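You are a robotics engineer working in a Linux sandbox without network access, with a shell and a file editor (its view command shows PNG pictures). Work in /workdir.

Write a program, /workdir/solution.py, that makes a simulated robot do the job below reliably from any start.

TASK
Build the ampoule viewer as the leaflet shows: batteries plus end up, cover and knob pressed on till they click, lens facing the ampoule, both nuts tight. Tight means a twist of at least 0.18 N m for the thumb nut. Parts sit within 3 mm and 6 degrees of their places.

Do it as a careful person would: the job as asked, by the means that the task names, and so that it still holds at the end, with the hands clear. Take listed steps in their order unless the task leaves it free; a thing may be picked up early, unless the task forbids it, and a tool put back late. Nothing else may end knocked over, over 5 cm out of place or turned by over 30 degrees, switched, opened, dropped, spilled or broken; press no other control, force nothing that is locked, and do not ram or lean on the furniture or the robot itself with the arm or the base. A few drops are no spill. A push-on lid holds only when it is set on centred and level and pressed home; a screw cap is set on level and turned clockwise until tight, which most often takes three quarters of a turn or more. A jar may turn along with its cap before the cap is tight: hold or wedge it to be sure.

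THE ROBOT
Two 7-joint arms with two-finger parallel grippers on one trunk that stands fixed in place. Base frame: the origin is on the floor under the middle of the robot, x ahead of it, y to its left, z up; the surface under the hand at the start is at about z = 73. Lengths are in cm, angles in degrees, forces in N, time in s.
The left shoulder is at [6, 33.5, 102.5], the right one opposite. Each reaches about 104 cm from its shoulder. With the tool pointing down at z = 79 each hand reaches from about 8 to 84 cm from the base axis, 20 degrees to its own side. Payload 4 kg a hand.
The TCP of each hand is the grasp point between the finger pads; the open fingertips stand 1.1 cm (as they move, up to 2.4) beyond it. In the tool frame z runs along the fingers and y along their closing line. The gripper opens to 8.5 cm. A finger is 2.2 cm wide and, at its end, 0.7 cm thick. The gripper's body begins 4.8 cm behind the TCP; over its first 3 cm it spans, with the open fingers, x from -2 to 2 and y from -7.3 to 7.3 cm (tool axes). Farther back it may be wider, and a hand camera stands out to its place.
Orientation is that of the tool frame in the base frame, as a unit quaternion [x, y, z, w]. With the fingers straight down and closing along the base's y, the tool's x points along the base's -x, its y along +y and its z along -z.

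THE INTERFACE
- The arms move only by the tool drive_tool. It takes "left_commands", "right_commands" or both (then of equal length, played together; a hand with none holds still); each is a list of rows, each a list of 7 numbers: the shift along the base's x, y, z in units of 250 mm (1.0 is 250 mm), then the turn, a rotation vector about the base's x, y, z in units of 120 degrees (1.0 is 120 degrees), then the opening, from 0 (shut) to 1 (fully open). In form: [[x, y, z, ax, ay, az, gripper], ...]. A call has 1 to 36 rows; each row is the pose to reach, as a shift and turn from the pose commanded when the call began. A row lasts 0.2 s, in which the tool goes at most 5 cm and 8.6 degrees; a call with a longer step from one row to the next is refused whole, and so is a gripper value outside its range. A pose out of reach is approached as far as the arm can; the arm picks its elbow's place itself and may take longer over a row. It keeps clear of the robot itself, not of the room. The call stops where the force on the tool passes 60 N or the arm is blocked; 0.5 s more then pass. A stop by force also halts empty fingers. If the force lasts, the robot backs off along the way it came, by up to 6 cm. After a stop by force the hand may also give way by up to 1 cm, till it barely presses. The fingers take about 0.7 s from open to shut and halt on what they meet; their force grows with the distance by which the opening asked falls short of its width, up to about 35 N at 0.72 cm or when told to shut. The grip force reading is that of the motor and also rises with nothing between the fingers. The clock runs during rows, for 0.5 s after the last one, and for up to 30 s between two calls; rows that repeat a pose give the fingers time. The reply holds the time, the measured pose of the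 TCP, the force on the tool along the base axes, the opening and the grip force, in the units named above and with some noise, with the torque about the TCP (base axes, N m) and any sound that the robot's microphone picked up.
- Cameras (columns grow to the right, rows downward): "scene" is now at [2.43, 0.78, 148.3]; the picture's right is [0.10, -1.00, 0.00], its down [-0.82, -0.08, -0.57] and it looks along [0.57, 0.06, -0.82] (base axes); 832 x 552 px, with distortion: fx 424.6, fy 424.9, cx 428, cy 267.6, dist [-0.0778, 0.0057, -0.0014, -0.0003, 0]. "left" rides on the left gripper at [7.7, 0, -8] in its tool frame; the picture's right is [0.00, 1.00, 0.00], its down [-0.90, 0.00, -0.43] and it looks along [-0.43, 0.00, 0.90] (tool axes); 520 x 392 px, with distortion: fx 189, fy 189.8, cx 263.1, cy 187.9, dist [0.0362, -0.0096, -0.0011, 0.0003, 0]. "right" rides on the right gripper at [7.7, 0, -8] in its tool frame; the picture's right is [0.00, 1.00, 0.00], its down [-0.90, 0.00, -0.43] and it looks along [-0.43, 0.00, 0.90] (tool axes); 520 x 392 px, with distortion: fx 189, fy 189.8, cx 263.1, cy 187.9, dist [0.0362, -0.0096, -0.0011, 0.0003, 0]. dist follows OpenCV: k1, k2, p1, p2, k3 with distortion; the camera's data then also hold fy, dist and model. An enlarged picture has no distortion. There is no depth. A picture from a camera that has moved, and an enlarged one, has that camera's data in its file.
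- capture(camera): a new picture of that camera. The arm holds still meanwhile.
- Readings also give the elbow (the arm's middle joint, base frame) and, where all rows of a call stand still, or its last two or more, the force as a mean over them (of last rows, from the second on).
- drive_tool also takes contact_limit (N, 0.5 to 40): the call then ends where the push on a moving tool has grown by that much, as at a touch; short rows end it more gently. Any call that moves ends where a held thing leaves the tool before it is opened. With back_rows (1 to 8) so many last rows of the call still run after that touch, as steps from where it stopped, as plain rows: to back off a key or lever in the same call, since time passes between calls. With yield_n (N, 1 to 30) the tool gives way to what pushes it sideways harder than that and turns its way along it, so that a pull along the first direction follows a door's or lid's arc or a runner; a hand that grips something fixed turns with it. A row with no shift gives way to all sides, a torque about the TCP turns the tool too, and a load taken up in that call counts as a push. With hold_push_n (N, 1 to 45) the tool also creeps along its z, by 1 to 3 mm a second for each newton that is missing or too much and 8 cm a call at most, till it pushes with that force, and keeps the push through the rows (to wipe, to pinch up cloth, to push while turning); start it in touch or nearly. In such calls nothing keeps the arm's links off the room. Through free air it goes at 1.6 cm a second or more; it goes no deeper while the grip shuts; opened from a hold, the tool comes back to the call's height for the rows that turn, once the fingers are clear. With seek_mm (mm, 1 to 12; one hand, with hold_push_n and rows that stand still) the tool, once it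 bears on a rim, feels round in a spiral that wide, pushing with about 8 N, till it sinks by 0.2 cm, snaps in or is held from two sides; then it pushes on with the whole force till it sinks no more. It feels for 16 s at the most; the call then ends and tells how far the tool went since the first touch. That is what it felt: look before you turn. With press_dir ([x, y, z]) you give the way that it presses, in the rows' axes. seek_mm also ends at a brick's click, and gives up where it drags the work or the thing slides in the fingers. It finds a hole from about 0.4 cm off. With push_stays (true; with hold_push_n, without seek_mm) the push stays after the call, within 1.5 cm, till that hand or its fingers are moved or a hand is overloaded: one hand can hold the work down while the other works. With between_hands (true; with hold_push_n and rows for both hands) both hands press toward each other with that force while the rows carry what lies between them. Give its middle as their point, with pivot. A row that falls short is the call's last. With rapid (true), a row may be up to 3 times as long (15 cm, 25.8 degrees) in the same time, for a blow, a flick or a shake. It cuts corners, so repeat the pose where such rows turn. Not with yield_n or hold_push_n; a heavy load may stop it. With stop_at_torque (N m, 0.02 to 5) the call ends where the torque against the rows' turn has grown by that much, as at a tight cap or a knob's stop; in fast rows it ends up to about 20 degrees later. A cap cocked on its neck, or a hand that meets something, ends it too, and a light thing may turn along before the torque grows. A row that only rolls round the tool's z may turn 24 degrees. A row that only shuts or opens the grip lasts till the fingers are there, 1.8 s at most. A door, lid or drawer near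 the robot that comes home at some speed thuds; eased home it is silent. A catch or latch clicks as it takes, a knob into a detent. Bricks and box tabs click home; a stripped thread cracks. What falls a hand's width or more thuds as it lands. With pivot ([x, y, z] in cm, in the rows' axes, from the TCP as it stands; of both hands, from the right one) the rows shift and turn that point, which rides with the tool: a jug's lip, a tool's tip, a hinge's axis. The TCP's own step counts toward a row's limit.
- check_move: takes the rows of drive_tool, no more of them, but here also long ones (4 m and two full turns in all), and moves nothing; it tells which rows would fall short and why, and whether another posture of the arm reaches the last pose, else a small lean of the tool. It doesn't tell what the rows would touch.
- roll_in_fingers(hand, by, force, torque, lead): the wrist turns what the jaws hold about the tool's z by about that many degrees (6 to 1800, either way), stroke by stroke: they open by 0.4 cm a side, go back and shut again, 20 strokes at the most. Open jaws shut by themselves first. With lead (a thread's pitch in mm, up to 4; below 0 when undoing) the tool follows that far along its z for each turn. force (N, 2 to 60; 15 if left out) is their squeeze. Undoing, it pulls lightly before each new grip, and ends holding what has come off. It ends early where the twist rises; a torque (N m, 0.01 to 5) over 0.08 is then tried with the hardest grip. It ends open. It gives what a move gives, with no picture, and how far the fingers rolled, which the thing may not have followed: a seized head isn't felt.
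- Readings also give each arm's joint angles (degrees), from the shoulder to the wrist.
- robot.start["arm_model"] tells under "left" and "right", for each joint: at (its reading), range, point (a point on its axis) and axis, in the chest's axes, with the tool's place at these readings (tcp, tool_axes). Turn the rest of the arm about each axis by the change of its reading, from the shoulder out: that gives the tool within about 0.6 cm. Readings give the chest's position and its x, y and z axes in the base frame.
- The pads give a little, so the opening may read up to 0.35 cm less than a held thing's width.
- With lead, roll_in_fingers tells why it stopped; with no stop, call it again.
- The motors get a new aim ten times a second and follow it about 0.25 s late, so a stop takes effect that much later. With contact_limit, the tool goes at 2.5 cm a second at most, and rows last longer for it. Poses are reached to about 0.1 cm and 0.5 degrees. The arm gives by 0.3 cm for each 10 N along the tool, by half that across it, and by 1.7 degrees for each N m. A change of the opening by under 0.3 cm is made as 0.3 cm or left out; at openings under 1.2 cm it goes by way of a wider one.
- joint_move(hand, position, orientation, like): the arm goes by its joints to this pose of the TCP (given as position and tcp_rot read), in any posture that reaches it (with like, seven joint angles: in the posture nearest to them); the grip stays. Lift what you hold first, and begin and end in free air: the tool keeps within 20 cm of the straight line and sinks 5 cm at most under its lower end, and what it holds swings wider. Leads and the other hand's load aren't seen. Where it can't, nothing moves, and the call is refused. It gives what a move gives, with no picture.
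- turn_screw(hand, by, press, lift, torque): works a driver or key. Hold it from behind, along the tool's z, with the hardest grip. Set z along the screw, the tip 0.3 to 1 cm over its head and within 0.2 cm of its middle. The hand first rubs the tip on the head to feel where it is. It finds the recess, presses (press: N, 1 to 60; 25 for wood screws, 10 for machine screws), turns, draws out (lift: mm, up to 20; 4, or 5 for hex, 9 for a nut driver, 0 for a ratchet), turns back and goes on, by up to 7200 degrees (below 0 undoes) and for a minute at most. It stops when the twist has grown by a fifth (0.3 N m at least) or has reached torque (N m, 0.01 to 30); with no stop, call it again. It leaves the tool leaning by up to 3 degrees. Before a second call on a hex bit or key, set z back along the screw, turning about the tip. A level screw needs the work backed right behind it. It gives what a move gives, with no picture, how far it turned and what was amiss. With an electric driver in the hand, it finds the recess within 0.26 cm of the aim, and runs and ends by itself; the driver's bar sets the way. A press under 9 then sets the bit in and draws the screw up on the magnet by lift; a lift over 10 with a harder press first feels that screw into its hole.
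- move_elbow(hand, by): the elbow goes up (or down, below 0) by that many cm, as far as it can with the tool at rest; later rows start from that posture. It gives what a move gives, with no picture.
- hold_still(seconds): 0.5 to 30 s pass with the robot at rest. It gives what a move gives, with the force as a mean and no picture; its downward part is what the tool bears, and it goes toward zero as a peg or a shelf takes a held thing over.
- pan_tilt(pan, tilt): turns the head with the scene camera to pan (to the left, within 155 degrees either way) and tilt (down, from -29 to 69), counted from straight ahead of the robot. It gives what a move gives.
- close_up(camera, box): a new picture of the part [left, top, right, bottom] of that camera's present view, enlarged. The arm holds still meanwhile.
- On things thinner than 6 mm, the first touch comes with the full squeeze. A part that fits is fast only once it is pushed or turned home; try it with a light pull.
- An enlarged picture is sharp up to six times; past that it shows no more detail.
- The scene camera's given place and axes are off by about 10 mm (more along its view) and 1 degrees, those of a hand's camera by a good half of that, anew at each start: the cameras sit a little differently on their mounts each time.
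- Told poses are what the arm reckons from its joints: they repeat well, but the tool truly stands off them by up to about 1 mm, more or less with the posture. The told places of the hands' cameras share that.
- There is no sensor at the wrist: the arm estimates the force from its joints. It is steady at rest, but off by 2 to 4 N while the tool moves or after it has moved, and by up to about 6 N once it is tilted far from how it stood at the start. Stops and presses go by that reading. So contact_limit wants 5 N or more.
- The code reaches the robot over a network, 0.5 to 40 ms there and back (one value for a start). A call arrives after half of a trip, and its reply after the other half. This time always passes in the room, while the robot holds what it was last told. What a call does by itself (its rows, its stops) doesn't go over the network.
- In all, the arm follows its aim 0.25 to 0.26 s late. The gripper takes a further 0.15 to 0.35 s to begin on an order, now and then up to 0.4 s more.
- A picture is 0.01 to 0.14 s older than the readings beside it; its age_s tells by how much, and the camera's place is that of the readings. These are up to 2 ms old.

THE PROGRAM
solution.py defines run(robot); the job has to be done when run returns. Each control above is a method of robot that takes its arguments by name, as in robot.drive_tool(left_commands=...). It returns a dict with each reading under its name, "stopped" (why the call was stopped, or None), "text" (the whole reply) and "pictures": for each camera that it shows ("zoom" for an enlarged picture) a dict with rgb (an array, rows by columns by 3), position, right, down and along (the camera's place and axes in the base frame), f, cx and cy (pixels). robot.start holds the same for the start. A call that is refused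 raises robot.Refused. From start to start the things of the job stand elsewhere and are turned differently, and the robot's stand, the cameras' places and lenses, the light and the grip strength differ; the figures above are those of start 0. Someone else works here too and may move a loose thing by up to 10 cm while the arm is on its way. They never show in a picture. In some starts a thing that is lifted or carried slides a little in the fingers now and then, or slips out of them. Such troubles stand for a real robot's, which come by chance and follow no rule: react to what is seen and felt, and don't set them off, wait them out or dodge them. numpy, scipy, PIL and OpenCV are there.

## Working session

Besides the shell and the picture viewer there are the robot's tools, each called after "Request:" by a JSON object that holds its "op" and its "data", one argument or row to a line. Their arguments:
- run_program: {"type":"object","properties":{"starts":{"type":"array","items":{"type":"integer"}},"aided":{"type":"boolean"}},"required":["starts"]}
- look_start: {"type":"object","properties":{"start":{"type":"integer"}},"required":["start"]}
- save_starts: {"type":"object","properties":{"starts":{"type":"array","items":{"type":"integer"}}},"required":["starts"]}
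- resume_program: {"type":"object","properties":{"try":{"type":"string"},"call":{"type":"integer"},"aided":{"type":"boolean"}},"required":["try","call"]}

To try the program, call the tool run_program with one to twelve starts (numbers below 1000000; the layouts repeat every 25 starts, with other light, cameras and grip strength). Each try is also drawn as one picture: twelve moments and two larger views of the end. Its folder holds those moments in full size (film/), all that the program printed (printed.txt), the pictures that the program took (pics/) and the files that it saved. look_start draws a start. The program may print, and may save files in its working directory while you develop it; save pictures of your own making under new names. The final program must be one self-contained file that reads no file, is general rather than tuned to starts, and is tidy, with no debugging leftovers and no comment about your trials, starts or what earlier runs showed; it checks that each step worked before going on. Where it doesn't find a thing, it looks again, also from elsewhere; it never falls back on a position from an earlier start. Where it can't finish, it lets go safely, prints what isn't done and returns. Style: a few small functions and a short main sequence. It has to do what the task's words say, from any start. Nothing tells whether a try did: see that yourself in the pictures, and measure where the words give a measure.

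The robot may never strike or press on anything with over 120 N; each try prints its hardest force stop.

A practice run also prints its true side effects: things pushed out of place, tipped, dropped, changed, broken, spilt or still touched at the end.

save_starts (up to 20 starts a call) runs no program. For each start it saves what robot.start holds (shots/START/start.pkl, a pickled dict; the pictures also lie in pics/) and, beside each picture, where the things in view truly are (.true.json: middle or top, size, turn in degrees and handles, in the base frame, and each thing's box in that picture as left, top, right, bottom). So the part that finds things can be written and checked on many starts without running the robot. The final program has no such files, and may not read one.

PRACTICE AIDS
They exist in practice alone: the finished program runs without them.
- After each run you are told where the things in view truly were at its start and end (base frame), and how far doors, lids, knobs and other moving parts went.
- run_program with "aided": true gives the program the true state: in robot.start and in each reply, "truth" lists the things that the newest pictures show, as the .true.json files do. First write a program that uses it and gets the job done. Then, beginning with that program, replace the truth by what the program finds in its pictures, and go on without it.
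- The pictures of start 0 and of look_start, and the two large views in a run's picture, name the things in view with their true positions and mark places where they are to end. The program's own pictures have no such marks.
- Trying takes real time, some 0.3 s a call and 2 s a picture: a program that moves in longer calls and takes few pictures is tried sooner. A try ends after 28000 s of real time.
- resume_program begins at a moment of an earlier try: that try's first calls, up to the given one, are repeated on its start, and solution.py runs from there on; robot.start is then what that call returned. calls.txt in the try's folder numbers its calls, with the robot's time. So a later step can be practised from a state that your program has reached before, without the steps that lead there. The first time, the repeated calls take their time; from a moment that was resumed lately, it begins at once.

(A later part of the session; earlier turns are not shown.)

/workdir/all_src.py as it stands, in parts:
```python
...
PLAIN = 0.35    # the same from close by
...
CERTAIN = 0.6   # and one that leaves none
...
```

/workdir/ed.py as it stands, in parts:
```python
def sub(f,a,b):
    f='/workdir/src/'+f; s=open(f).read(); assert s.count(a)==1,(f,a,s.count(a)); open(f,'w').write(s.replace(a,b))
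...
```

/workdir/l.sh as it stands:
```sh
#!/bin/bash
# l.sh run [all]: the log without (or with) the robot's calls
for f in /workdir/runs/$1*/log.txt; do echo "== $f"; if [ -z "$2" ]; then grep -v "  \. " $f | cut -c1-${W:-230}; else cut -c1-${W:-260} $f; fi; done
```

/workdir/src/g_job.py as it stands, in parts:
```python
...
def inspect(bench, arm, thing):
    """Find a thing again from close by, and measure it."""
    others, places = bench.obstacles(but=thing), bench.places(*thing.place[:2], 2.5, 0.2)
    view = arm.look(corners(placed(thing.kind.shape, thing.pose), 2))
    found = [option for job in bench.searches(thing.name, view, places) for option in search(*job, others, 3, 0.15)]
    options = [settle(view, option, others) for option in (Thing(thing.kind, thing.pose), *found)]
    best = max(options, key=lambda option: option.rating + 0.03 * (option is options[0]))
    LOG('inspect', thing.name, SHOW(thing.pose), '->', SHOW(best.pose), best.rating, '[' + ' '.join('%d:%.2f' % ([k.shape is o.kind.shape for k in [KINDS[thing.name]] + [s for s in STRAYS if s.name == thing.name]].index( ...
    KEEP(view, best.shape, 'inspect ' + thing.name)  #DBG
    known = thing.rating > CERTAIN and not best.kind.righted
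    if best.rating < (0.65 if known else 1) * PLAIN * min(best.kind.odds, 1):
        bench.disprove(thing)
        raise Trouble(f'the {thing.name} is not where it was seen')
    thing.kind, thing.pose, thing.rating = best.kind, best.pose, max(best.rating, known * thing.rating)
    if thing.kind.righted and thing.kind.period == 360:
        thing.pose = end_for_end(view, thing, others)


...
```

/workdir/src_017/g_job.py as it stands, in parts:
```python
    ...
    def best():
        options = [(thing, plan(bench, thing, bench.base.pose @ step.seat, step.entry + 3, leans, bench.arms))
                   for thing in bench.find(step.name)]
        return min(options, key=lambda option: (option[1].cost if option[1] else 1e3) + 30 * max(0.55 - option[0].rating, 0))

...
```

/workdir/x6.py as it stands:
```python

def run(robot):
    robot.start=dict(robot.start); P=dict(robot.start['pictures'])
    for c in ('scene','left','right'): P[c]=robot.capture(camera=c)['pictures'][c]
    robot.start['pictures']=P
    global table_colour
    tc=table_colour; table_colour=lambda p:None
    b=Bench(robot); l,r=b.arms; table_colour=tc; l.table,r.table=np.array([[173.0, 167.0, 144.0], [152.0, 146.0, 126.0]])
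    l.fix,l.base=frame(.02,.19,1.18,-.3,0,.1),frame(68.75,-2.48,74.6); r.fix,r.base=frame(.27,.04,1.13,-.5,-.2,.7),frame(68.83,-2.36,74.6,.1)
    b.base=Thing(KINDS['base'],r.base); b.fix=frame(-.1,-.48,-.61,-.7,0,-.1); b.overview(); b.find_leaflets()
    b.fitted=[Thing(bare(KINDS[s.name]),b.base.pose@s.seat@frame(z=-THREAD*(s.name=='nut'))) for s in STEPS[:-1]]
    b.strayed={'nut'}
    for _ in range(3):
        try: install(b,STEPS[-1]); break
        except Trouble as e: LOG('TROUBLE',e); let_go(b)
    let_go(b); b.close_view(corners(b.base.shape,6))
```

```bash
cd /workdir && cat src/b_parts.py src/c_wfind.py
```

```text
# ---------------------------------------------------------------- the things of the job

TABLE = 73.0
PLATE = TABLE + 1.6
PITCH = 11.0        # from rod to rod
ROD_TOP = 13.4      # above the plate

# The base's frame: on the plate at the middle rod, x away from the battery box, y along the rods.
BASE = [box(15, 27, -1.6, 0, 'plate', x=-4.5),
        *[box(2.12, 2.52, 0, 0, y=k * PITCH) for k in (-1, 0, 1)],
        *[rod(0.6, -0.3, ROD_TOP - 0.2 - (k == 0) * 1.1, y=k * PITCH) for k in (-1, 0, 1)],
        rod(0.5, 0, 0.6, x=-5.2),
        rod(2.16, 0, 1.15, x=-9.8), hole(1.27, 1.15, x=-9.8),
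        rod(1.2, 0, 0.2, x=-9, y=-9.5), rod(0.6, 0.2, 1.3, x=-9, y=-9.5),
        box(4.2, 7.2, 0, 2.8, 'black', x=-9, y=8.8), box(3.44, 6.42, 2.8, 3.6, 'black', x=-9, y=8.8),
        hole(2.76, 3.6, x=-9, y=7.3), hole(2.76, 3.6, x=-9, y=10.3)]


def turned(piece, **angles):
    return piece._replace(at=piece.at @ frame(**angles))


def socket(piece):
    return turned(piece, roll=180)


POST = [box(2.38, 1.98, 0, 11.2, 'pale'), box(2.36, 1.96, 11.19, 11.2, 'steel', drawn=False), hole(0.72, 11.2),
        *[box(0.5, 0.46, 11.2, 11.2, x=0.95 * side) for side in (1, -1)],
        *[turned(box(11.2, 0.46, 5.6, 5.6, x=1.19 * side), pitch=90 * side) for side in (1, -1)]]
BAR = [box(26, 5, 0, 1.6, 'teal'), *[hole(0.7, 1.6, x=k * PITCH, y=0.7) for k in (-1, 0, 1)]]
BATTERY = [rod(2.53, 0, 3.43, 'blue'), rod(2.53, 3.43, 4.8, 'steel'), rod(2.4, 4.8, 4.85, 'steel', drawn=False), hole(0.64, 5.0),
           rod(2.4, -0.01, 0, 'steel', drawn=False)]
LENS = [rod(2.0, 0, 1.4, 'black'), turned(rod(4.95, 3.52, 4.52, 'black'), roll=90),
        turned(rod(4.2, 3.51, 4.53, drawn=False), roll=90), turned(rod(2.6, 3.5, 4.54, 'clear', drawn=False), roll=90),
        *[turned(hole(4.2, 4.02, y=0.51 * side), roll=-90 * side) for side in (1, -1)]]
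AMPOULE = [rod(1.61, 0.03, 2.52), rod(1.62, 2.52, 3.75), rod(1.61, 3.75, 4.4, 'amber', drawn='sides'),
           rod(0.8, 4.4, 6.1, 'amber', drawn=False), rod(0.63, 6.1, 7.2, 'amber', drawn='sides'), hole(0.3, 7.5)]
VIAL = [rod(3.0, 0.1, 3.3, 'label'), rod(3.0, 3.3, 5.0, 'label', drawn=False), rod(2.3, 5.45, 5.75, 'cap')]
POST_RACK = [box(4.2, 5.4, -0.8, 0, 'wood', drawn=False), rod(0.5, 0, 3.5, drawn=False)]
PANEL_RACK = [box(10, 5, -0.75, 0.05, 'wood', drawn=False), box(7.95, 1.9, 0.05, 1.75, 'wood')]

# A thing in one of the ways in which it rests. Its shape; how many there are; the angle after which it looks the same
# again (0: round); what it stands in, how high, and how far it may lean there about its x; how readily it is believed.
# If it has fallen over: the kind that it becomes when it is tipped back, and its own frame in the frame of that one.
Kind = namedtuple('Kind', 'name shape count period stand rise sway odds righted', defaults=([], 0, 0, 1, None))
KINDS = {kind.name: kind for kind in (
    Kind('base', BASE, 1, 360, [], PLATE - TABLE),
    Kind('black panel', [box(9.45, 0.3, 0, 10.7, 'black')], 1, 180, PANEL_RACK, 0.75, 2),
    Kind('white panel', [box(9.45, 0.3, 0, 10.7, 'steel')], 1, 180, PANEL_RACK, 0.75, 2),
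    Kind('post', POST, 3, 180, POST_RACK, 0.8),
    Kind('bar', BAR, 1, 360),
    Kind('block', [box(16, 4.44, 0, 2, 'wood'), hole(1.3, 2), rod(1.1, 2, 2.9, x=-6)], 1, 360),
    Kind('cover', [box(7.16, 4.18, 0.06, 2.8, 'black'), socket(box(6.5, 3.5, 0.06, 0.06))], 1, 180),
    Kind('vial', VIAL, 12, 0),
    Kind('battery', BATTERY, 2, 0),
    Kind('cup', [rod(3.17, 0.08, 2.85, 'yellow'), hole(1.93, 2.85), socket(hole(0.6, 0.08))], 1, 0),
    Kind('nut', [rod(2.5, 0.42, 1.54, 'yellow'), hole(0.65, 1.54), rod(1.4, 0, 0.42), socket(hole(0.65, 0))], 2, 0),
    Kind('knob', [rod(2.14, 0.12, 1.77, 'red'), socket(hole(0.7, 0.12))], 1, 0),
    Kind('ampoule', AMPOULE, 1, 0, [rod(3.6, -0.4, 1.6, 'wood', drawn=False)], 0.4),
    Kind('lens', LENS, 1, 180),
    Kind('stalk', [rod(1.2, 0.18, 3.92, 'pale'), rod(1.0, 4.03, 4.04, 'steel')], 1, 0))}


# Tipped over by these angles, these parts have edges that hardly show, so less is asked of them.
FAINT = {('knob', 180): 1.08, ('nut', 180): 1.33, ('cover', 180): 1.3, ('stalk', 90): 1.15}


def bare(kind):
    return kind._replace(stand=[], rise=0, sway=0, odds=0.75 if kind.stand else kind.odds)


def fallen(name, yaw, *pitches):
    """The kinds that a part becomes as it tips over toward its `yaw` side, by each of some angles in turn."""
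    upright = kind = bare(KINDS[name])
    before = np.eye(4)
    for pitch in pitches:
        rest = frame(pitch=pitch) @ frame(yaw=yaw)
        points = np.vstack([skin(piece, 0.2) for piece in placed(upright.shape, rest)])
        rest = frame(*-bulk(placed(upright.shape, rest)).at[:2, 3], -points[:, 2].min()) @ rest
        shape = [p._replace(colour=None) if p.half[2] < 0.05 and pitch < 180 else p for p in placed(upright.shape, rest)]
        if name == 'stalk':     # on its side it mirrors the ceiling, not the table
            shape[0] = shape[0]._replace(colour='steel')
        footprint = box(*np.ptp(points, axis=0)[:2], 0, 0, x=np.mean(np.quantile(corners(shape)[:, 0], (0, 1))), drawn=False)
        period = upright.period if pitch == 180 else 180 if name in ('post', 'stalk') else 360
        odds = FAINT.get((name, pitch), 0.88)
        kind = upright._replace(shape=[footprint] + shape, period=period, odds=odds, righted=(kind, before @ inv(rest)))
        before = rest
        yield kind


# The other ways in which a part may rest once it has left its first place.
STRAYS = [bare(KINDS['post']), bare(KINDS['ampoule']), *fallen('post', 0, 90), *fallen('post', 90, 90),
          *fallen('stalk', 0, 90), *fallen('ampoule', 0, 90), *fallen('lens', 90, 96), *fallen('lens', 0, 112),
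          *fallen('cover', 90, 90), *(kind for name in ('battery', 'cup', 'nut', 'knob', 'cover') for kind in fallen(name, 0, 90, 180))]

# The tints that count as a colour: from (red, blue, brightness) to (red, blue, brightness).
COLOURS = {
    'amber': [(0.2, -0.75, -1.6, 0.5, -0.28, -0.5)],
    'black': [(-0.18, 0.0, -3, 0.03, 0.22, -0.65)],
    'blue': [(-0.42, 0.17, -1.3, -0.12, 0.5, -0.3), (-0.62, 0.3, -0.9, -0.3, 0.52, -0.15)],
    'clear': [(-2, -2, -0.75, 2, 2, 1)],
    'pale': [(-0.2, -0.12, -0.95, 0.1, 0.2, 0.6)],
    'plate': [(-0.26, 0.11, -0.7, -0.15, 0.24, 0.2)],
    'red': [(0.45, -0.18, -1.5, 1.2, 0.18, 0)],
    'steel': [(-0.12, 0.06, -0.7, 0.0, 0.18, 0.6)],
    'table': [(-0.04, -0.1, -0.8, 0.06, 0.03, 0.3), (-0.08, 0, 0.09, 0, 0.1, 0.4)],
    'teal': [(-0.8, -0.03, -1.2, -0.38, 0.2, -0.2)],
    'wood': [(0.11, -0.36, -1.3, 0.3, -0.11, 0)],
    'yellow': [(-0.05, -1.4, -1.4, 0.3, -0.45, 0.2)]}
COLOURS['cap'] = COLOURS['red'] + [(-1.1, -0.5, -1.1, -0.5, -0.15, 0), (-0.8, 0.4, -1, -0.35, 0.9, 0.1)]
COLOURS['label'] = COLOURS['cap'] + COLOURS['black'] + COLOURS['steel'] + COLOURS['clear']
COLOURS['ground'] = COLOURS['table'] + COLOURS['plate'] + COLOURS['wood'] + COLOURS['teal']


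# ---------------------------------------------------------------- finding things

SURE = 0.3      # the least rating of a thing that is really there
PLAIN = 0.35    # the same from close by
CLEAR = 0.45    # a rating that leaves little doubt
CERTAIN = 0.6   # and one that leaves none


class Thing:
    def __init__(self, kind, pose):
        self.name, self.kind, self.pose, self.rating = kind.name, kind, pose, 1.0

    @property
    def shape(self):
        return placed(self.kind.shape + self.kind.stand, self.pose)

    @property
    def stand(self):
        return placed(self.kind.stand, self.pose)

    @property
    def place(self):
        return self.pose[:3, 3]

    def covers(self, other):
        middle = corners(other.kind.shape).mean(0)
        core = apply(other.pose, [middle, middle if other.kind.stand else [0, 0, 0.6]])
        return other.name != 'base' and any(distance(p, core).min() < 0.4 for p in placed(self.kind.shape, self.pose) if p.solid)

    def overlaps(self, other):
        return self.covers(other) or other.covers(self)


def alike(kind, pose, step=15):
    """The frames in which a thing of a kind looks as it does at a pose."""
    return [pose @ frame(yaw=turn) for turn in range(0, 360, kind.period or step)]


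def colour_score(view, points, names, shifts):
    """For each shift of some points: how well the picture has their colours there (0 to 1)."""
    score = np.full(len(shifts), float(len(points) > 0))
    for name in set(names):
        pixels = view.project(points[names == name] + shifts[:, None])
        seen = view.inside(pixels)
        share = (sample(view.mask(name), pixels) * seen).sum(1) / np.maximum(seen.sum(1), 0.6 * seen.shape[1])
        score *= np.minimum(1.15 * share, 1) ** 0.75
    return score


def surroundings(view, shape, others):
    """Points on the ground round a placed shape that the view shows."""
    angle = spread(np.pi, 0.25)
    ring = np.c_[np.cos(angle), np.sin(angle), 0 * angle]
    ring /= (norm(ring) if shape[0].round else np.abs(ring).max(1))[:, None]
    points = apply(shape[0].at, ring * (shape[0].half + 0.6) - [0, 0, shape[0].half[2] - 0.4])
    return points[~hidden([*shape, *view.blockers, *others], view.eye, points, 0.2)]


def likeness(view, shape, shifts, tolerance, others=(), faint=False):
    """For each shift of a placed shape: how well its colours, its outline and its surroundings agree with a view."""
    score = colour_score(view, *surface(view, shape, others, 6), shifts)
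    good = score > 0.2
    score[~good] = 0
    if good.any():
        ring = surroundings(view, shape, others)
        ground = colour_score(view, ring, np.full(len(ring), 'ground'), shifts[good]) if len(ring) else 0.7
        score[good] *= edge_score(view, shape, shifts[good], tolerance, others, faint) * (0.3 + 0.7 * ground)
    return score


def rate(view, thing, others):
    """How well a view shows a thing. Colours that the other things explain count for little, and so does the outline of
    a fallen part if it fits about as well farther along."""
    points, names = surface(view, placed(thing.kind.shape, thing.pose), others, 6)
    shares = [np.mean(hidden([p for p in others if p.colour and set(COLOURS[p.colour]) & set(COLOURS[name])],
                             view.eye, view.eye + 3 * (points[names == name] - view.eye), 0.15)) for name in set(names)]
    odds = thing.kind.odds * (1 - 0.8 * max(shares, default=0) ** 2)
    length = 2 * thing.kind.shape[0].half[0] * thing.pose[:3, 0]
    here, *beyond = likeness(view, thing.shape, np.outer([0, 0.7, -0.7], length), 0.06, others, view.near)
    return odds * (np.clip(3.4 * here - 4 * max(beyond), 0, here) if thing.kind.righted else here)


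def refine(view, thing, others):
    """Fit a resting thing to a view, either way round where its ends differ little, and rate it."""
    options = []
    if thing.kind.righted and thing.kind.period:
        thing.pose = snap(view, thing.kind.shape, thing.pose, 0.72, range(0, thing.kind.period, 8), 0.12, others)
    for flip in range(0, thing.kind.period or 1, 180):
        thing.pose = fit([view], thing.kind.shape + thing.kind.stand, thing.pose @ frame(yaw=flip),
                         [0.5, 0.5, 0, 0, 0, 8 * bool(thing.kind.period)], 0.4, others)
        options.append((rate(view, thing, others), thing.pose))
    thing.rating, thing.pose = max(options, key=lambda option: option[0])
    return thing


def search(view, kind, places, others=(), most=2, tolerance=0.3):
    """The likeliest things of a kind that rest on the given places of the ground."""
    middle, rise, radius = np.r_[places.mean(0)[:2], TABLE], [0, 0, kind.rise], kind.shape[0].half[:2].max()
    turns, found = np.arange(0, kind.period or 1, min(np.degrees(4 * tolerance / radius), 15)), []
    scores = np.array([likeness(view, Thing(kind, frame(*middle + rise, turn)).shape, places - middle, tolerance) for turn in turns])
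    while len(found) < most and scores.max() > 0.2:
        turn, place = np.unravel_index(scores.argmax(), scores.shape)
        scores[:, norm(places - places[place]) < max(radius, 1.5)] = 0
        found.append(refine(view, Thing(kind, frame(*places[place] + rise, turns[turn])), others))
    return found


def solids(things):
    return [piece for thing in things for piece in thing.shape if piece.solid]


def discover(searches, known, disproved):
    """The things besides the known ones that some views show; each search is a view, a kind and the places to try."""
    def lacking(kind):
        return kind.count - sum(thing.name == kind.name for thing in things)

    things = list(known)
    found = [(thing, view) for view, kind, places in searches if lacking(kind)
             for thing in search(view, kind, places, solids(known), lacking(kind) + 9)
             if not any(other.kind.shape is kind.shape and thing.overlaps(other) for other in disproved)]
    found.sort(key=lambda option: (list(KINDS).index(option[0].name), -option[0].rating))
    for least in (0.8, CERTAIN, CLEAR, SURE):
        for thing, view in found:
            if thing.rating > least and lacking(thing.kind) and not any(map(thing.overlaps, things)):
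                thing.rating = rate(view, thing, solids(things))
                things += [thing] * bool(thing.rating > least)
    REJ[:] = [t for t, v in found if not any(map(t.overlaps, things)) and setattr(t, 'rating', rate(v, t, solids(things))) is None]  #DBG
    return things[len(known):]
REJ = []  #DBG
```

```bash
cd /workdir && python3 - <<'E'
from ed import *
sub('src/g_job.py',"""    known = thing.rating > CERTAIN and not best.kind.righted
    if best.rating < (0.65 if known else 1) * PLAIN * min(best.kind.odds, 1):""","""    known = thing.rating > CERTAIN
    if best.rating < (0.65 if known and not best.kind.righted else 1) * PLAIN * min(best.kind.odds, 1):""")
E
grep -n "known" src/g_job.py; python3 build.py x6.py
```

```text
37:    known = thing.rating > CERTAIN and not best.kind.righted
38:    if best.rating < (0.65 if known else 1) * PLAIN * min(best.kind.odds, 1):
41:    thing.kind, thing.pose, thing.rating = best.kind, best.pose, max(best.rating, known * thing.rating)
Traceback (most recent call last):
  File "<stdin>", line 2, in <module>
  File "/workdir/ed.py", line 2, in sub
    f='/workdir/src/'+f; s=open(f).read(); assert s.count(a)==1,(f,a,s.count(a)); open(f,'w').write(s.replace(a,b))
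                           ~~~~^^^
FileNotFoundError: [Errno 2] No such file or directory: '/workdir/src/src/g_job.py'
```

Request:
{"op": "resume_program", "data": {
  "try": "030_start49",
  "call": 429
}}

```text
start 49: the program ran to its end; ended at 1276 s after 134 calls; force stops 0; side effects: none; picture: runs/033_start49/film.png
truly, at the start (base frame, cm): grooved post middle [48.0, 24.1, 79.4], turned -73.0 degrees; grooved post middle [49.7, 18.8, 79.4], turned -73.0 degrees; grooved post middle [51.3, 13.4, 79.4], turned -73.0 degrees; black panel middle [76.2, 5.5, 79.1], turned -78.0 degrees; white panel middle [78.9, -7.4, 79.1], turned -78.0 degrees; lamp bar middle [75.6, 32.8, 73.8], turned -96.0 degrees; battery middle [66.1, 15.1, 75.5], turned 123.0 degrees; battery middle [64.3, 32.3, 75.5], turned -72.0 degrees; spinner cup middle [63.8, -39.3, 74.4], turned 120.0 degrees; lens stalk middle [51.3, 6.0, 75.0], turned 178.0 degrees; magnifying lens middle [53.7, -9.2, 76.3], turned -154.0 degrees; test ampoule middle [72.1, -31.9, 77.1], turned -69.0 degrees; thumb nut middle [51.2, -18.7, 73.7], turned -85.0 degrees; thumb nut middle [53.8, -38.2, 73.7], turned -143.0 degrees; battery cover middle [41.6, -17.5, 74.4], turned 101.0 degrees; dimmer knob middle [51.4, -1.2, 73.9], turned -32.0 degrees
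truly, at the end (base frame, cm): grooved post middle [68.8, -13.5, 79.8], turned -90.0 degrees; grooved post middle [68.8, -2.5, 79.8], turned -90.0 degrees; grooved post middle [68.8, 8.5, 79.8], turned -90.0 degrees; black panel middle [68.8, 3.0, 80.0], turned -90.0 degrees; white panel middle [68.8, -8.1, 79.9], turned -90.0 degrees; lamp bar middle [68.2, -2.5, 86.2], turned -90.0 degrees; spinner cup middle [63.6, -2.5, 76.0], turned -167.0 degrees; lens stalk middle [59.0, -2.5, 76.6], turned 134.0 degrees; magnifying lens middle [59.0, -2.5, 80.7], turned -90.0 degrees; test ampoule middle [63.5, -2.5, 79.4], turned -53.0 degrees; thumb nut middle [67.3, -17.7, 74.3], turned -11.0 degrees; thumb nut middle [68.8, 8.5, 87.7], turned -115.0 degrees; battery cover middle [59.8, 6.3, 78.8], turned 90.0 degrees; dimmer knob middle [59.8, -12.0, 75.7], turned -34.0 degrees; white order box inner wall middle [46.2, 68.0, 73.1], turned to 0.0 degrees (shut 90.0, open 0.0); white order box wall top middle [48.5, 68.0, 73.1], turned to -0.0 degrees (shut 90.0, open 0.0)
truly, parts that move: white order box inner wall turns from 90 (shut) to 0 (open) degrees: 0 at the start, 0 to 0 on the way, 0 at the end; white order box wall top turns from 90 (shut) to 0 (open) degrees: -0 at the start, -0 to -0 on the way, -0 at the end; white order box front wall turns from 90 (shut) to 0 (open) degrees: -0 at the start, -0 to -0 on the way, -0 at the end
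```

```bash
cd /workdir && python3 - <<'E'
from ed import *
sub('g_job.py',"""    known = thing.rating > CERTAIN and not best.kind.righted
    if best.rating < (0.65 if known else 1) * PLAIN * min(best.kind.odds, 1):""","""    known = thing.rating > CERTAIN
    if best.rating < (0.65 if known and not best.kind.righted else 1) * PLAIN * min(best.kind.odds, 1):""")
E
grep -n "known" src/g_job.py; sed -i 's/for _ in range(3):/for _ in range(2):/' x6.py; python3 build.py x6.py; cat src/d_arm.py; python3 m.py 2 1 '032_start49:k046,k051'
```

```text
37:    known = thing.rating > CERTAIN
38:    if best.rating < (0.65 if known and not best.kind.righted else 1) * PLAIN * min(best.kind.odds, 1):
41:    thing.kind, thing.pose, thing.rating = best.kind, best.pose, max(best.rating, known * thing.rating)


# ---------------------------------------------------------------- the arms

FULL_OPENING = 8.5
WRIST = 31.0        # from the wrist's middle to the TCP
REACH = 74.0        # from the shoulder to the wrist's middle
EASY_REACH = 71.8   # the same with the elbow still a little bent
TRAVEL = PLATE + ROD_TOP + 3.0      # whatever travels stays above this height
TURNING = 70.0      # the hand turns no farther ahead than this
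RESTING = [-65, 15, -10, 90, 5, 75, 125]      # joint angles
MOUNT = frame(7.7, 0, -8, pitch=-25.5) @ frame(yaw=90)


class Trouble(Exception):
    """A step did not work as it should."""


class Slip(Trouble):
    """A thing has left the fingers and is not in its place."""

    def __init__(self, thing):
        super().__init__(f'the {thing.name} was dropped')
        self.name = thing.name


def tool(x, y, z, yaw=0.0, lean=0.0):
    """The frame of a tool that points down, its tip leaning away from its camera by `lean`."""
    return frame(x, y, z, yaw, 180 - lean)


def tip_length(opening):
    return np.sqrt(5.7 ** 2 - (opening / 2 - 0.5) ** 2) - 3.25


def hand_shape(opening, camera=True):
    tip, inner = tip_length(opening), opening / 2
    shape = [box(3.8, 8.4, -10, -4.8), rod(7.6, -32, -10), box(3, 3.8, -11.8, -7.8, x=-3.8)]
    for side in (1, -1):
        shape += [box(2.2, 0.7, tip - 3.8, tip, y=side * (inner + 0.35)),
                  box(1.5, 0.7, tip - 3.8, tip - 0.6, y=side * (inner + 1.0)),
                  box(3.9, 3.1, -6, tip - 3.6, y=side * (inner + 1.55)),
                  box(3.0, 3.0, -9, tip - 5.6 + opening / 8, y=side * (4.7 + opening / 7))]
    return shape + camera * [box(6, 2.8, -12, -7.8, x=6.8), box(5, 9, -16.5, -13.3, x=5.4)]


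@lru_cache
def hand_points(opening):
    return np.vstack([skin(piece, 0.7 + 0.04 * piece.half.max()) for piece in hand_shape(opening)])


def clearances(points, obstacles):
    """From some points to each obstacle near them."""
    low, high = points.min(0) - 2, points.max(0) + 2
    near = [(piece, corners([piece])) for piece in obstacles]
    return np.array([distance(piece, points[points[:, 2] < c[:, 2].max() + 2]).min(initial=9) for piece, c in near
                     if (c.max(0) > low).all() and (c.min(0) < high).all()] + [9])


def zoom(robot, camera, pose, lens, points):
    """An enlarged picture of the part of a camera's view that holds the points."""
    p = apply(inv(pose), points)
    p = p[:, :2] / np.maximum(p[:, 2:], 1)
    square = np.minimum((p ** 2).sum(1, keepdims=True), 3)
    pixels = p * (1 + lens['dist'][0] * square + lens['dist'][1] * square ** 2) * lens['f'] + [lens['cx'], lens['cy']]
    size = np.array(lens['rgb'].shape[1::-1])
    low, high = np.clip(pixels.min(0), 0, size), np.clip(pixels.max(0), 0, size)
    half = size / 2 * np.clip(((high - low) / size).max(), 1 / 6, 0.9)
    middle = np.clip((low + high) / 2, half, size - half)
    return robot.close_up(camera=camera, box=[int(v) for v in (*(middle - half), *(middle + half))])['pictures']['zoom']


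class Arm:
    def __init__(self, robot, name):
        self.robot, self.name = robot, name
        self.side = 1 if name == 'left' else -1
        self.shoulder = np.array([6, 33.5 * self.side, 102.5])
        self.lens = robot.start['pictures'][name]
        self.table = table_colour(self.lens)
        self.fix, self.bias, self.base = np.eye(4), np.zeros(3), None
        self.asked, self.setbacks = FULL_OPENING, []
        self.thing, self.held, self.width, self.clicked = None, None, 0.0, False
        self.read(robot.start)

    def read(self, reply):
        self.reply = reply
        self.pose = frame(*(reply[self.name + '_position'] + self.bias))
        self.pose[:3, :3] = Rotation.from_quat(reply[self.name + '_tcp_rot']).as_matrix()
        self.opening = reply[self.name + '_width']
        self.clicked |= any(sound in reply.get('text', '').partition('heard:')[2] for sound in ('snap', 'click'))
        return reply

    def carry(self, thing, held):
        """Note a thing in the hand, and its frame in the tool's."""
        self.thing, self.held = thing, held

    @property
    def load(self):
        return placed(self.thing.kind.shape, self.held) if self.thing else []

    def look(self, points):
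        """An enlarged view of the points. The camera's told frame also refines the tool's."""
        picture = zoom(self.robot, self.name, self.pose @ MOUNT @ self.fix, self.lens, points)
        view = View(picture, self.fix, self.table, near=True)
        self.pose = view.told @ inv(MOUNT)
        self.bias = self.pose[:3, 3] - self.reply[self.name + '_position']
        view.blockers = placed(hand_shape(self.opening, camera=False), self.pose)
        return view

    def to_wrist(self, T):
        return T[:3, 3] - WRIST * T[:3, 2] - self.shoulder

    def twist(self, T):
        """How far the tool is turned from the arm's own bearing, counted away from the last joint's nearer stop."""
        x, y, _ = self.to_wrist(T)
        return (self.side * (yaw_of(T) - np.degrees(np.arctan2(y, x))) + 10) % 360 - 10

    def reaches(self, T, stretch=0):
        """The wrist keeps off the other shoulder, and a tool that leans steeply has to point across the body."""
        wrist = self.to_wrist(T)
        free = 30 < norm(wrist) < REACH + stretch and norm(wrist + [0, 2 * self.shoulder[1], 0]) > 25
        return free and 8 < self.twist(T) < 325 and (T[2, 2] < -0.78 or self.side * T[1, 2] < -0.7)

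    def failures_at(self, T):
        """How often the tool has failed to get to about this place, turned about this way."""
        return sum(norm((T - other)[:2, 3]) < 3 and angle_between(T, other) < 32 for other in self.setbacks)

    def leaned(self, T, reach=EASY_REACH):
        """T, with the tip leaned outward as far as is needed to reach it."""
        x, y, _ = T[:3, 3] - self.shoulder
        T, turn = T.copy(), Rotation.from_rotvec(np.radians(np.array([y, -x, 0]) / np.hypot(x, y))).as_matrix()
        for _ in range(40):
            if norm(self.to_wrist(T)) > reach:
                T[:3, :3] = turn @ T[:3, :3]
        return T

    def path(self, start, end, pace):
        """Frames on the straight way from start to end, turning the way round that the last joint allows."""
        def untwisted(T):
            x, y, _ = self.to_wrist(T)
            twist = self.twist(T)
            if abs((yaw_of(T) - yaw_of(self.pose) + 180) % 360 - 180) < 5 and norm((T - self.pose)[:2, 3]) < 15:
                twist += 360 * round((170 - self.reply[self.name + '_joint angles'][6] - twist) / 360)
            yaw = self.side * twist + np.degrees(np.arctan2(y, x))
            return yaw, step_of(T @ inv(tool(*T[:3, 3], yaw)))[3:]
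        (yaw0, lean0), (yaw1, lean1) = untwisted(start), untwisted(end)
        turn = np.hypot(yaw1 - yaw0, np.degrees(norm(lean1 - lean0)))
        count = int(max(norm(end[:3, 3] - start[:3, 3]) / pace, turn / min(7.5, 4 * pace))) + 1
        return [frame(*(start + s * (end - start))[:3, 3]) @ nudge(np.r_[0, 0, 0, lean0 + s * (lean1 - lean0)])
                @ tool(0, 0, 0, yaw0 + s * (yaw1 - yaw0)) for s in np.arange(1, count + 1) / count]

    def way(self, stops, pace):
        return [T for a, b in zip((self.pose, *stops), stops) if norm(step_of(inv(a) @ b)) > 0.002 for T in self.path(a, b, pace) + [b]]

    def commands(self, frames):
        turns = [Rotation.from_matrix(T[:3, :3] @ self.pose[:3, :3].T).as_rotvec(degrees=True) for T in frames]
        rows = [[*((T - self.pose)[:3, 3] / 25), *(turn / 120), self.asked / FULL_OPENING] for T, turn in zip(frames, turns)]
        return {self.name + '_commands': np.array(rows).tolist()}

    def can_carry(self, start, end):
        """Ask the robot whether the arm gets to one frame and on to another."""
        frames = self.way([*self.route(self.pose, start), *self.route(start, end)], 2)
        kept = [frames[k] for k in np.linspace(0, len(frames) - 1, 36).astype(int)]
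        return 'fall short' not in self.robot.check_move(**self.commands(kept))['text']

    def drive(self, frames, **options):
        self.read(self.robot.drive_tool(**self.commands(frames), **options))
        if self.thing and self.opening < self.asked + 0.12:
            thing, self.thing = self.thing, None
            raise Slip(thing)
        return self.reply

    def short_of(self, T):
        return norm((T - self.pose)[:3, 3])

    def go(self, *stops, pace=3.5):
        """Through free air, by way of the given frames."""
        frames = self.way(stops, pace)
        while frames:
            within = [angle_between(self.pose, T) < 166 for T in frames[:36]]
            count = (within + [False]).index(False)
            end = frames[count - 1]
            if not self.drive(frames[:count])['stopped'] and self.short_of(end) > 0.8:
                self.drive(self.path(self.pose, end, pace)[:36])
            if self.reply['stopped'] or self.short_of(end) > 0.8:
                self.setbacks.append(stops[-1])
                raise Trouble(f'the {self.name} arm was held up on its way')
            frames = frames[count:]

    def feel(self, T, limit=8, pace=0.5):
        """Straight toward T until the push has grown by the limit; tells whether it was stopped."""
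        return self.drive(self.path(self.pose, T, max(pace, self.short_of(T) / 35))[:36], contact_limit=limit)['stopped']

    def aside(self, T, by):
        """T, shifted along the fingers' closing line to the side that is easier to reach."""
        return min((T @ frame(y=by * side) for side in (1, -1)), key=lambda option: norm(self.to_wrist(option)))

    def above(self, T):
        """T, raised till the hand and its load are at the height for travel."""
        lowest = corners(placed(hand_shape(self.asked) + self.load, T))[:, 2].min()
        return self.leaned(frame(z=max(TRAVEL - lowest, 0)) @ T)

    def route(self, start, end):
        """Up, over and down; the turning is done well before the leaflets."""
        tops = [self.above(start), self.above(end)]
        return [tops[0], *(frame(x=min(TURNING - top[0, 3], 0)) @ top for top in tops), tops[1], end]

    def travel(self, T):
        self.go(*self.route(self.pose, T), pace=2 if self.thing else 3.5)

    def park(self):
        """Out of the way and out of the head's view, in a posture that leaves all joints room."""
        spot = tool(26, 70 * self.side, 104, 110 * self.side)
        try:
            if self.short_of(spot) > 2:
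                self.travel(spot)
        except Trouble:
            self.drive(self.path(self.pose, frame(z=max(104 - self.pose[2, 3], 1)) @ self.pose, 2))
        if self.short_of(spot) > 2 or np.abs(np.subtract(self.reply[self.name + '_joint angles'], RESTING)).max() > 90:
            self.read(self.robot.joint_move(hand=self.name, position=spot[:3, 3].tolist(), like=RESTING,
                                            orientation=Rotation.from_matrix(spot[:3, :3]).as_quat().tolist()))

    def grip(self, opening):
        self.asked = float(np.clip(opening, 0, FULL_OPENING))
        self.drive([self.pose] * 4)
['k046_inspect_nut.jpg', 'k051_inspect_nut.jpg']
```

View /workdir/m1.png

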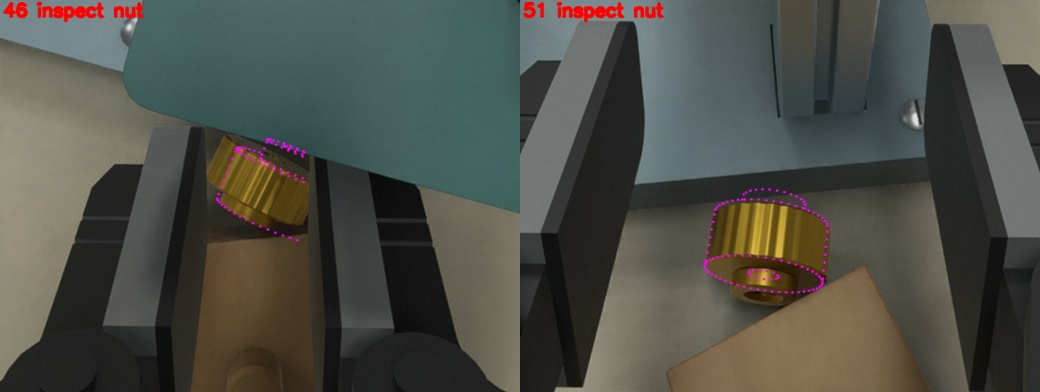

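Request:
{"op": "resume_program", "data": {
  "try": "030_start49",
  "call": 429
}}

```text
start 49: the program ran to its end; ended at 2326 s after 793 calls; force stops 0; side effects: none; picture: runs/034_start49/film.png
truly, at the start (base frame, cm): grooved post middle [48.0, 24.1, 79.4], turned -73.0 degrees; grooved post middle [49.7, 18.8, 79.4], turned -73.0 degrees; grooved post middle [51.3, 13.4, 79.4], turned -73.0 degrees; black panel middle [76.2, 5.5, 79.1], turned -78.0 degrees; white panel middle [78.9, -7.4, 79.1], turned -78.0 degrees; lamp bar middle [75.6, 32.8, 73.8], turned -96.0 degrees; battery middle [66.1, 15.1, 75.5], turned 123.0 degrees; battery middle [64.3, 32.3, 75.5], turned -72.0 degrees; spinner cup middle [63.8, -39.3, 74.4], turned 120.0 degrees; lens stalk middle [51.3, 6.0, 75.0], turned 178.0 degrees; magnifying lens middle [53.7, -9.2, 76.3], turned -154.0 degrees; test ampoule middle [72.1, -31.9, 77.1], turned -69.0 degrees; thumb nut middle [51.2, -18.7, 73.7], turned -85.0 degrees; thumb nut middle [53.8, -38.2, 73.7], turned -143.0 degrees; battery cover middle [41.6, -17.5, 74.4], turned 101.0 degrees; dimmer knob middle [51.4, -1.2, 73.9], turned -32.0 degrees
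truly, at the end (base frame, cm): grooved post middle [68.8, -13.5, 79.8], turned -90.0 degrees; grooved post middle [68.8, -2.5, 79.8], turned -91.0 degrees; grooved post middle [68.8, 8.5, 79.8], turned -90.0 degrees; black panel middle [68.8, 3.0, 80.0], turned -90.0 degrees; white panel middle [68.8, -8.1, 79.9], turned -90.0 degrees; lamp bar middle [68.2, -2.6, 86.2], turned -90.0 degrees; spinner cup middle [63.6, -2.5, 76.0], turned -167.0 degrees; lens stalk middle [59.0, -2.5, 76.6], turned 134.0 degrees; magnifying lens middle [59.0, -2.5, 80.7], turned -90.0 degrees; test ampoule middle [63.5, -2.5, 79.4], turned -53.0 degrees; thumb nut middle [63.7, -17.3, 74.3], turned 177.0 degrees; thumb nut middle [68.8, 8.5, 87.7], turned -112.0 degrees; battery cover middle [59.8, 6.3, 78.8], turned 90.0 degrees; dimmer knob middle [59.8, -12.0, 75.7], turned -34.0 degrees; white order box inner wall middle [46.2, 68.0, 73.1], turned to 0.0 degrees (shut 90.0, open 0.0); white order box wall top middle [48.5, 68.0, 73.1], turned to -0.0 degrees (shut 90.0, open 0.0)
truly, parts that move: white order box inner wall turns from 90 (shut) to 0 (open) degrees: 0 at the start, 0 to 0 on the way, 0 at the end; white order box wall top turns from 90 (shut) to 0 (open) degrees: -0 at the start, -0 to -0 on the way, -0 at the end; white order box front wall turns from 90 (shut) to 0 (open) degrees: -0 at the start, -0 to -0 on the way, -0 at the end
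```

```bash
cd /workdir; W=190 ./l.sh 034 | sed 's/vial [^;]*;//g' | cut -c1-190 | head -120
```

```text
== /workdir/runs/034_start49/log.txt
[4] leaflet (25.00 4.40 0.00 | 0.0 0.0 0.0)
[11] survey       vial 73.5,
[44] plan nut_ right cost 4.975 w 0 (67.46 -17.76 78.15 | 105.0 -30.0 180.0) (63.12 -18.93 78.15 | 105.0 -30.0 180.0)
[46] inspect nut (67.39 -17.51 73.00 | 75.7 0.0 -0.0) -> (67.18 -17.42 73.00 | -97.8 -0.0 0.0) 0.382 [1:0.25 0:0.30 0:0.15 1:0.38 1:0.26 1:0.21 2:0.24 2:0.22 2:0.25]
[80] plan nut_ right cost 4.794 w 0 (67.25 -17.67 78.14 | 105.0 -30.0 -180.0) (62.90 -18.84 78.14 | 105.0 -30.0 -180.0)
[82] inspect nut (67.18 -17.42 73.00 | -97.8 -0.0 0.0) -> (67.13 -17.48 72.99 | -98.1 -0.0 0.0) 0.358 [1:0.36 0:0.34 0:0.19 1:0.36 1:0.00 1:0.17 2:0.28 2:0.22 2:0.00]
[116] plan nut_ right cost 4.701 w 0 (67.20 -17.71 78.13 | 105.0 -30.0 180.0) (62.86 -18.87 78.13 | 105.0 -30.0 180.0)
[118] inspect nut (67.14 -17.46 72.98 | 80.7 -0.0 -0.0) -> (67.31 -17.48 72.99 | -99.6 -0.0 -0.0) 0.462 [1:0.34 0:0.26 1:0.46 1:0.16 1:0.22 2:0.38 2:0.19 2:0.29]
[131] survey       vial 73.4
[164] plan nut_ right cost 4.151 w 0 (66.52 -17.66 78.15 | 90.0 -30.0 180.0) (62.17 -18.82 78.15 | 90.0 -30.0 180.0)
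[166] inspect nut (66.52 -17.40 73.00 | 77.1 0.0 -0.0) -> (66.47 -17.28 72.98 | 82.6 0.0 0.0) 0.468 [1:0.47 0:0.17 0:0.18 1:0.48 1:0.00 1:0.00 2:0.12 2:0.08]
[179] survey       vial 73.5
[212] plan nut_ right cost 3.901 w 0 (65.69 -17.55 78.15 | 90.0 -30.0 180.0) (61.79 -19.80 78.15 | 90.0 -30.0 180.0)
[214] inspect nut (65.69 -17.29 73.00 | 75.9 0.0 0.0) -> (65.53 -17.05 73.00 | 0.0 -0.0 0.0) 0.502 [1:0.29 0:0.19 0:0.22 1:0.39 1:0.00 2:0.50 2:0.19]
[248] plan nut_ right cost 6.161 w 0 (65.53 -17.59 77.15 | 90.0 -36.0 180.0) (61.64 -19.84 77.15 | 90.0 -36.0 180.0)
[250] inspect nut (65.53 -17.05 73.00 | 0.0 -0.0 0.0) -> (65.67 -17.16 72.99 | 84.7 0.0 -0.0) 0.63 [2:0.26 0:0.31 1:0.63 1:0.20 2:0.41 2:0.20]
[284] plan nut_ right cost 4.018 w 0 (65.67 -17.42 78.14 | 90.0 -30.0 180.0) (61.78 -19.67 78.14 | 90.0 -30.0 180.0)
[286] inspect nut (65.67 -17.16 72.99 | 84.7 0.0 -0.0) -> (65.66 -17.16 72.99 | 83.9 0.0 -0.0) 0.568 [1:0.57 0:0.22 0:0.20 1:0.45 1:0.27 1:0.00 2:0.30 2:0.27]
[299] survey       vial 73.5
[332] plan nut_ right cost 6.311 w 0 (65.67 -17.38 77.19 | -90.0 30.0 -180.0) (61.77 -19.63 77.19 | -90.0 30.0 -180.0)
[334] inspect nut (65.67 -17.12 73.00 | 0.0 -0.0 0.0) -> (65.09 -17.17 73.00 | -95.0 0.0 -0.0) 0.577 [2:0.19 0:0.37 0:0.21 0:0.15 1:0.58 1:0.36 1:0.34 2:0.45 2:0.00 2:0.00]
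[368] plan nut_ right cost 3.95 w 0 (65.01 -17.41 78.16 | 75.0 -30.0 180.0) (61.11 -19.66 78.16 | 75.0 -30.0 180.0)
[370] inspect nut (65.08 -17.15 73.01 | 83.6 0.0 -0.0) -> (65.09 -17.16 72.99 | 85.6 -0.0 -0.0) 0.418 [1:0.42 0:0.35 0:0.21 1:0.42 1:0.00 1:0.00 2:0.21 2:0.36]
[383] survey       vial 73.5
[416] plan nut_ right cost 6.105 w 0 (65.23 -17.36 77.19 | -90.0 30.0 -180.0) (61.33 -19.61 77.19 | -90.0 30.0 -180.0)
[418] inspect nut (65.23 -17.10 73.00 | -0.0 0.0 0.0) -> (64.14 -16.73 73.00 | -0.0 -0.0 0.0) 0.474 [2:0.00 0:0.38 0:0.14 0:0.10 1:0.47 1:0.31 1:0.23 2:0.47 2:0.00 2:0.23]
[418] TROUBLE the nut does not get to its place
[427] survey       vial 73.5
[460] plan nut_ right cost 6.174 w 0 (65.20 -17.61 77.15 | 90.0 -36.0 180.0) (61.30 -19.86 77.15 | 90.0 -36.0 180.0)
[462] inspect nut (65.20 -17.07 73.00 | -0.0 0.0 -0.0) -> (64.55 -17.07 72.99 | 86.5 -0.0 -0.0) 0.686 [2:0.19 0:0.39 1:0.69 1:0.00 2:0.30 2:0.16]
[496] plan nut_ right cost 4.027 w 0 (64.50 -17.25 78.14 | 75.0 -30.0 180.0) (61.31 -20.44 78.14 | 75.0 -30.0 180.0)
[498] inspect nut (64.56 -17.00 72.99 | -97.3 -0.0 0.0) -> (64.35 -16.88 73.00 | 0.0 0.0 -0.0) 0.34 [1:0.01 0:0.34 0:0.30 1:0.26 1:0.00 1:0.00 2:0.29 2:0.19]
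[500] plan nut right cost 15.135 w 2.52 (64.75 -18.35 76.06 | 105.0 -36.0 -180.0) (48.83 -3.89 76.05 | 90.0 -36.0 180.0)
[502] inspect nut (64.35 -16.88 73.00 | 0.0 0.0 -0.0) -> (64.46 -17.09 73.00 | 85.2 -0.0 -0.0) 0.764 [0:0.43 0:0.43 1:0.76 1:0.30 1:0.00 2:0.38 2:0.19]
[536] plan nut_ right cost 3.879 w 0 (64.39 -17.39 78.15 | 75.0 -30.0 180.0) (61.21 -20.57 78.15 | 75.0 -30.0 180.0)
[538] inspect nut (64.46 -17.14 73.00 | -92.8 -0.0 -0.0) -> (64.42 -17.14 72.98 | 85.5 -0.0 0.0) 0.497 [1:0.21 0:0.34 0:0.28 0:0.17 1:0.50 1:0.00 1:0.00 2:0.36 2:0.00]
[572] plan nut_ right cost 3.892 w 0 (64.35 -17.39 78.13 | 75.0 -30.0 180.0) (60.46 -19.64 78.13 | 75.0 -30.0 180.0)
[574] inspect nut (64.42 -17.14 72.98 | 85.5 -0.0 0.0) -> (64.37 -17.11 72.96 | 86.0 -0.0 -0.0) 0.482 [1:0.48 0:0.35 1:0.40 1:0.00 1:0.00 2:0.32 2:0.00]
[587] survey       vial 73.5
[620] plan nut_ right cost 6.191 w 0 (64.30 -17.28 77.19 | -90.0 30.0 -180.0) (61.12 -20.46 77.19 | -90.0 30.0 -180.0)
[622] inspect nut (64.30 -17.01 73.00 | -0.0 -0.0 0.0) -> (63.71 -16.99 73.00 | 87.8 0.0 0.0) 0.564 [2:0.18 0:0.42 0:0.22 0:0.09 1:0.56 1:0.32 1:0.32 2:0.46 2:0.00 2:0.00]
[656] plan nut_ right cost 3.894 w 0 (63.64 -17.25 78.15 | 75.0 -30.0 180.0) (60.46 -20.43 78.15 | 75.0 -30.0 180.0)
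[658] inspect nut (63.71 -16.99 73.00 | 87.8 0.0 0.0) -> (63.71 -17.06 72.98 | 88.3 -0.0 -0.0) 0.475 [1:0.47 0:0.32 0:0.15 1:0.47 1:0.00 1:0.00 2:0.31 2:0.00]
[671] survey       vial 73.5
[704] plan nut_ right cost 6.243 w 0 (64.29 -17.27 77.19 | -90.0 30.0 -180.0) (61.10 -20.45 77.19 | -90.0 30.0 -180.0)
[706] inspect nut (64.29 -17.00 73.00 | -0.0 -0.0 0.0) -> (63.72 -17.08 72.99 | -91.7 0.0 -0.0) 0.569 [2:0.20 0:0.36 0:0.13 0:0.10 1:0.57 1:0.36 1:0.00 2:0.44 2:0.00]
[740] plan nut_ right cost 3.89 w 0 (63.64 -17.30 78.14 | 75.0 -30.0 180.0) (60.46 -20.48 78.14 | 75.0 -30.0 180.0)
[742] inspect nut (63.71 -17.04 72.99 | 87.3 0.0 -0.0) -> (63.73 -17.08 72.97 | 88.1 -0.0 0.0) 0.479 [1:0.48 0:0.36 0:0.16 1:0.48 1:0.00 1:0.00 2:0.29 2:0.22]
[755] survey       vial 73.4
[788] plan nut_ right cost 6.27 w 0 (64.28 -17.26 77.19 | -90.0 30.0 -180.0) (61.10 -20.44 77.19 | -90.0 30.0 -180.0)
[790] inspect nut (64.28 -17.00 73.00 | -0.0 -0.0 0.0) -> (63.72 -17.03 73.00 | 85.9 0.0 -0.0) 0.54 [2:0.17 0:0.30 0:0.12 0:0.00 1:0.54 1:0.35 1:0.00 2:0.41 2:0.00]
[790] TROUBLE the nut does not get to its place
[793] real time 2494.392 cpu 947.815
```

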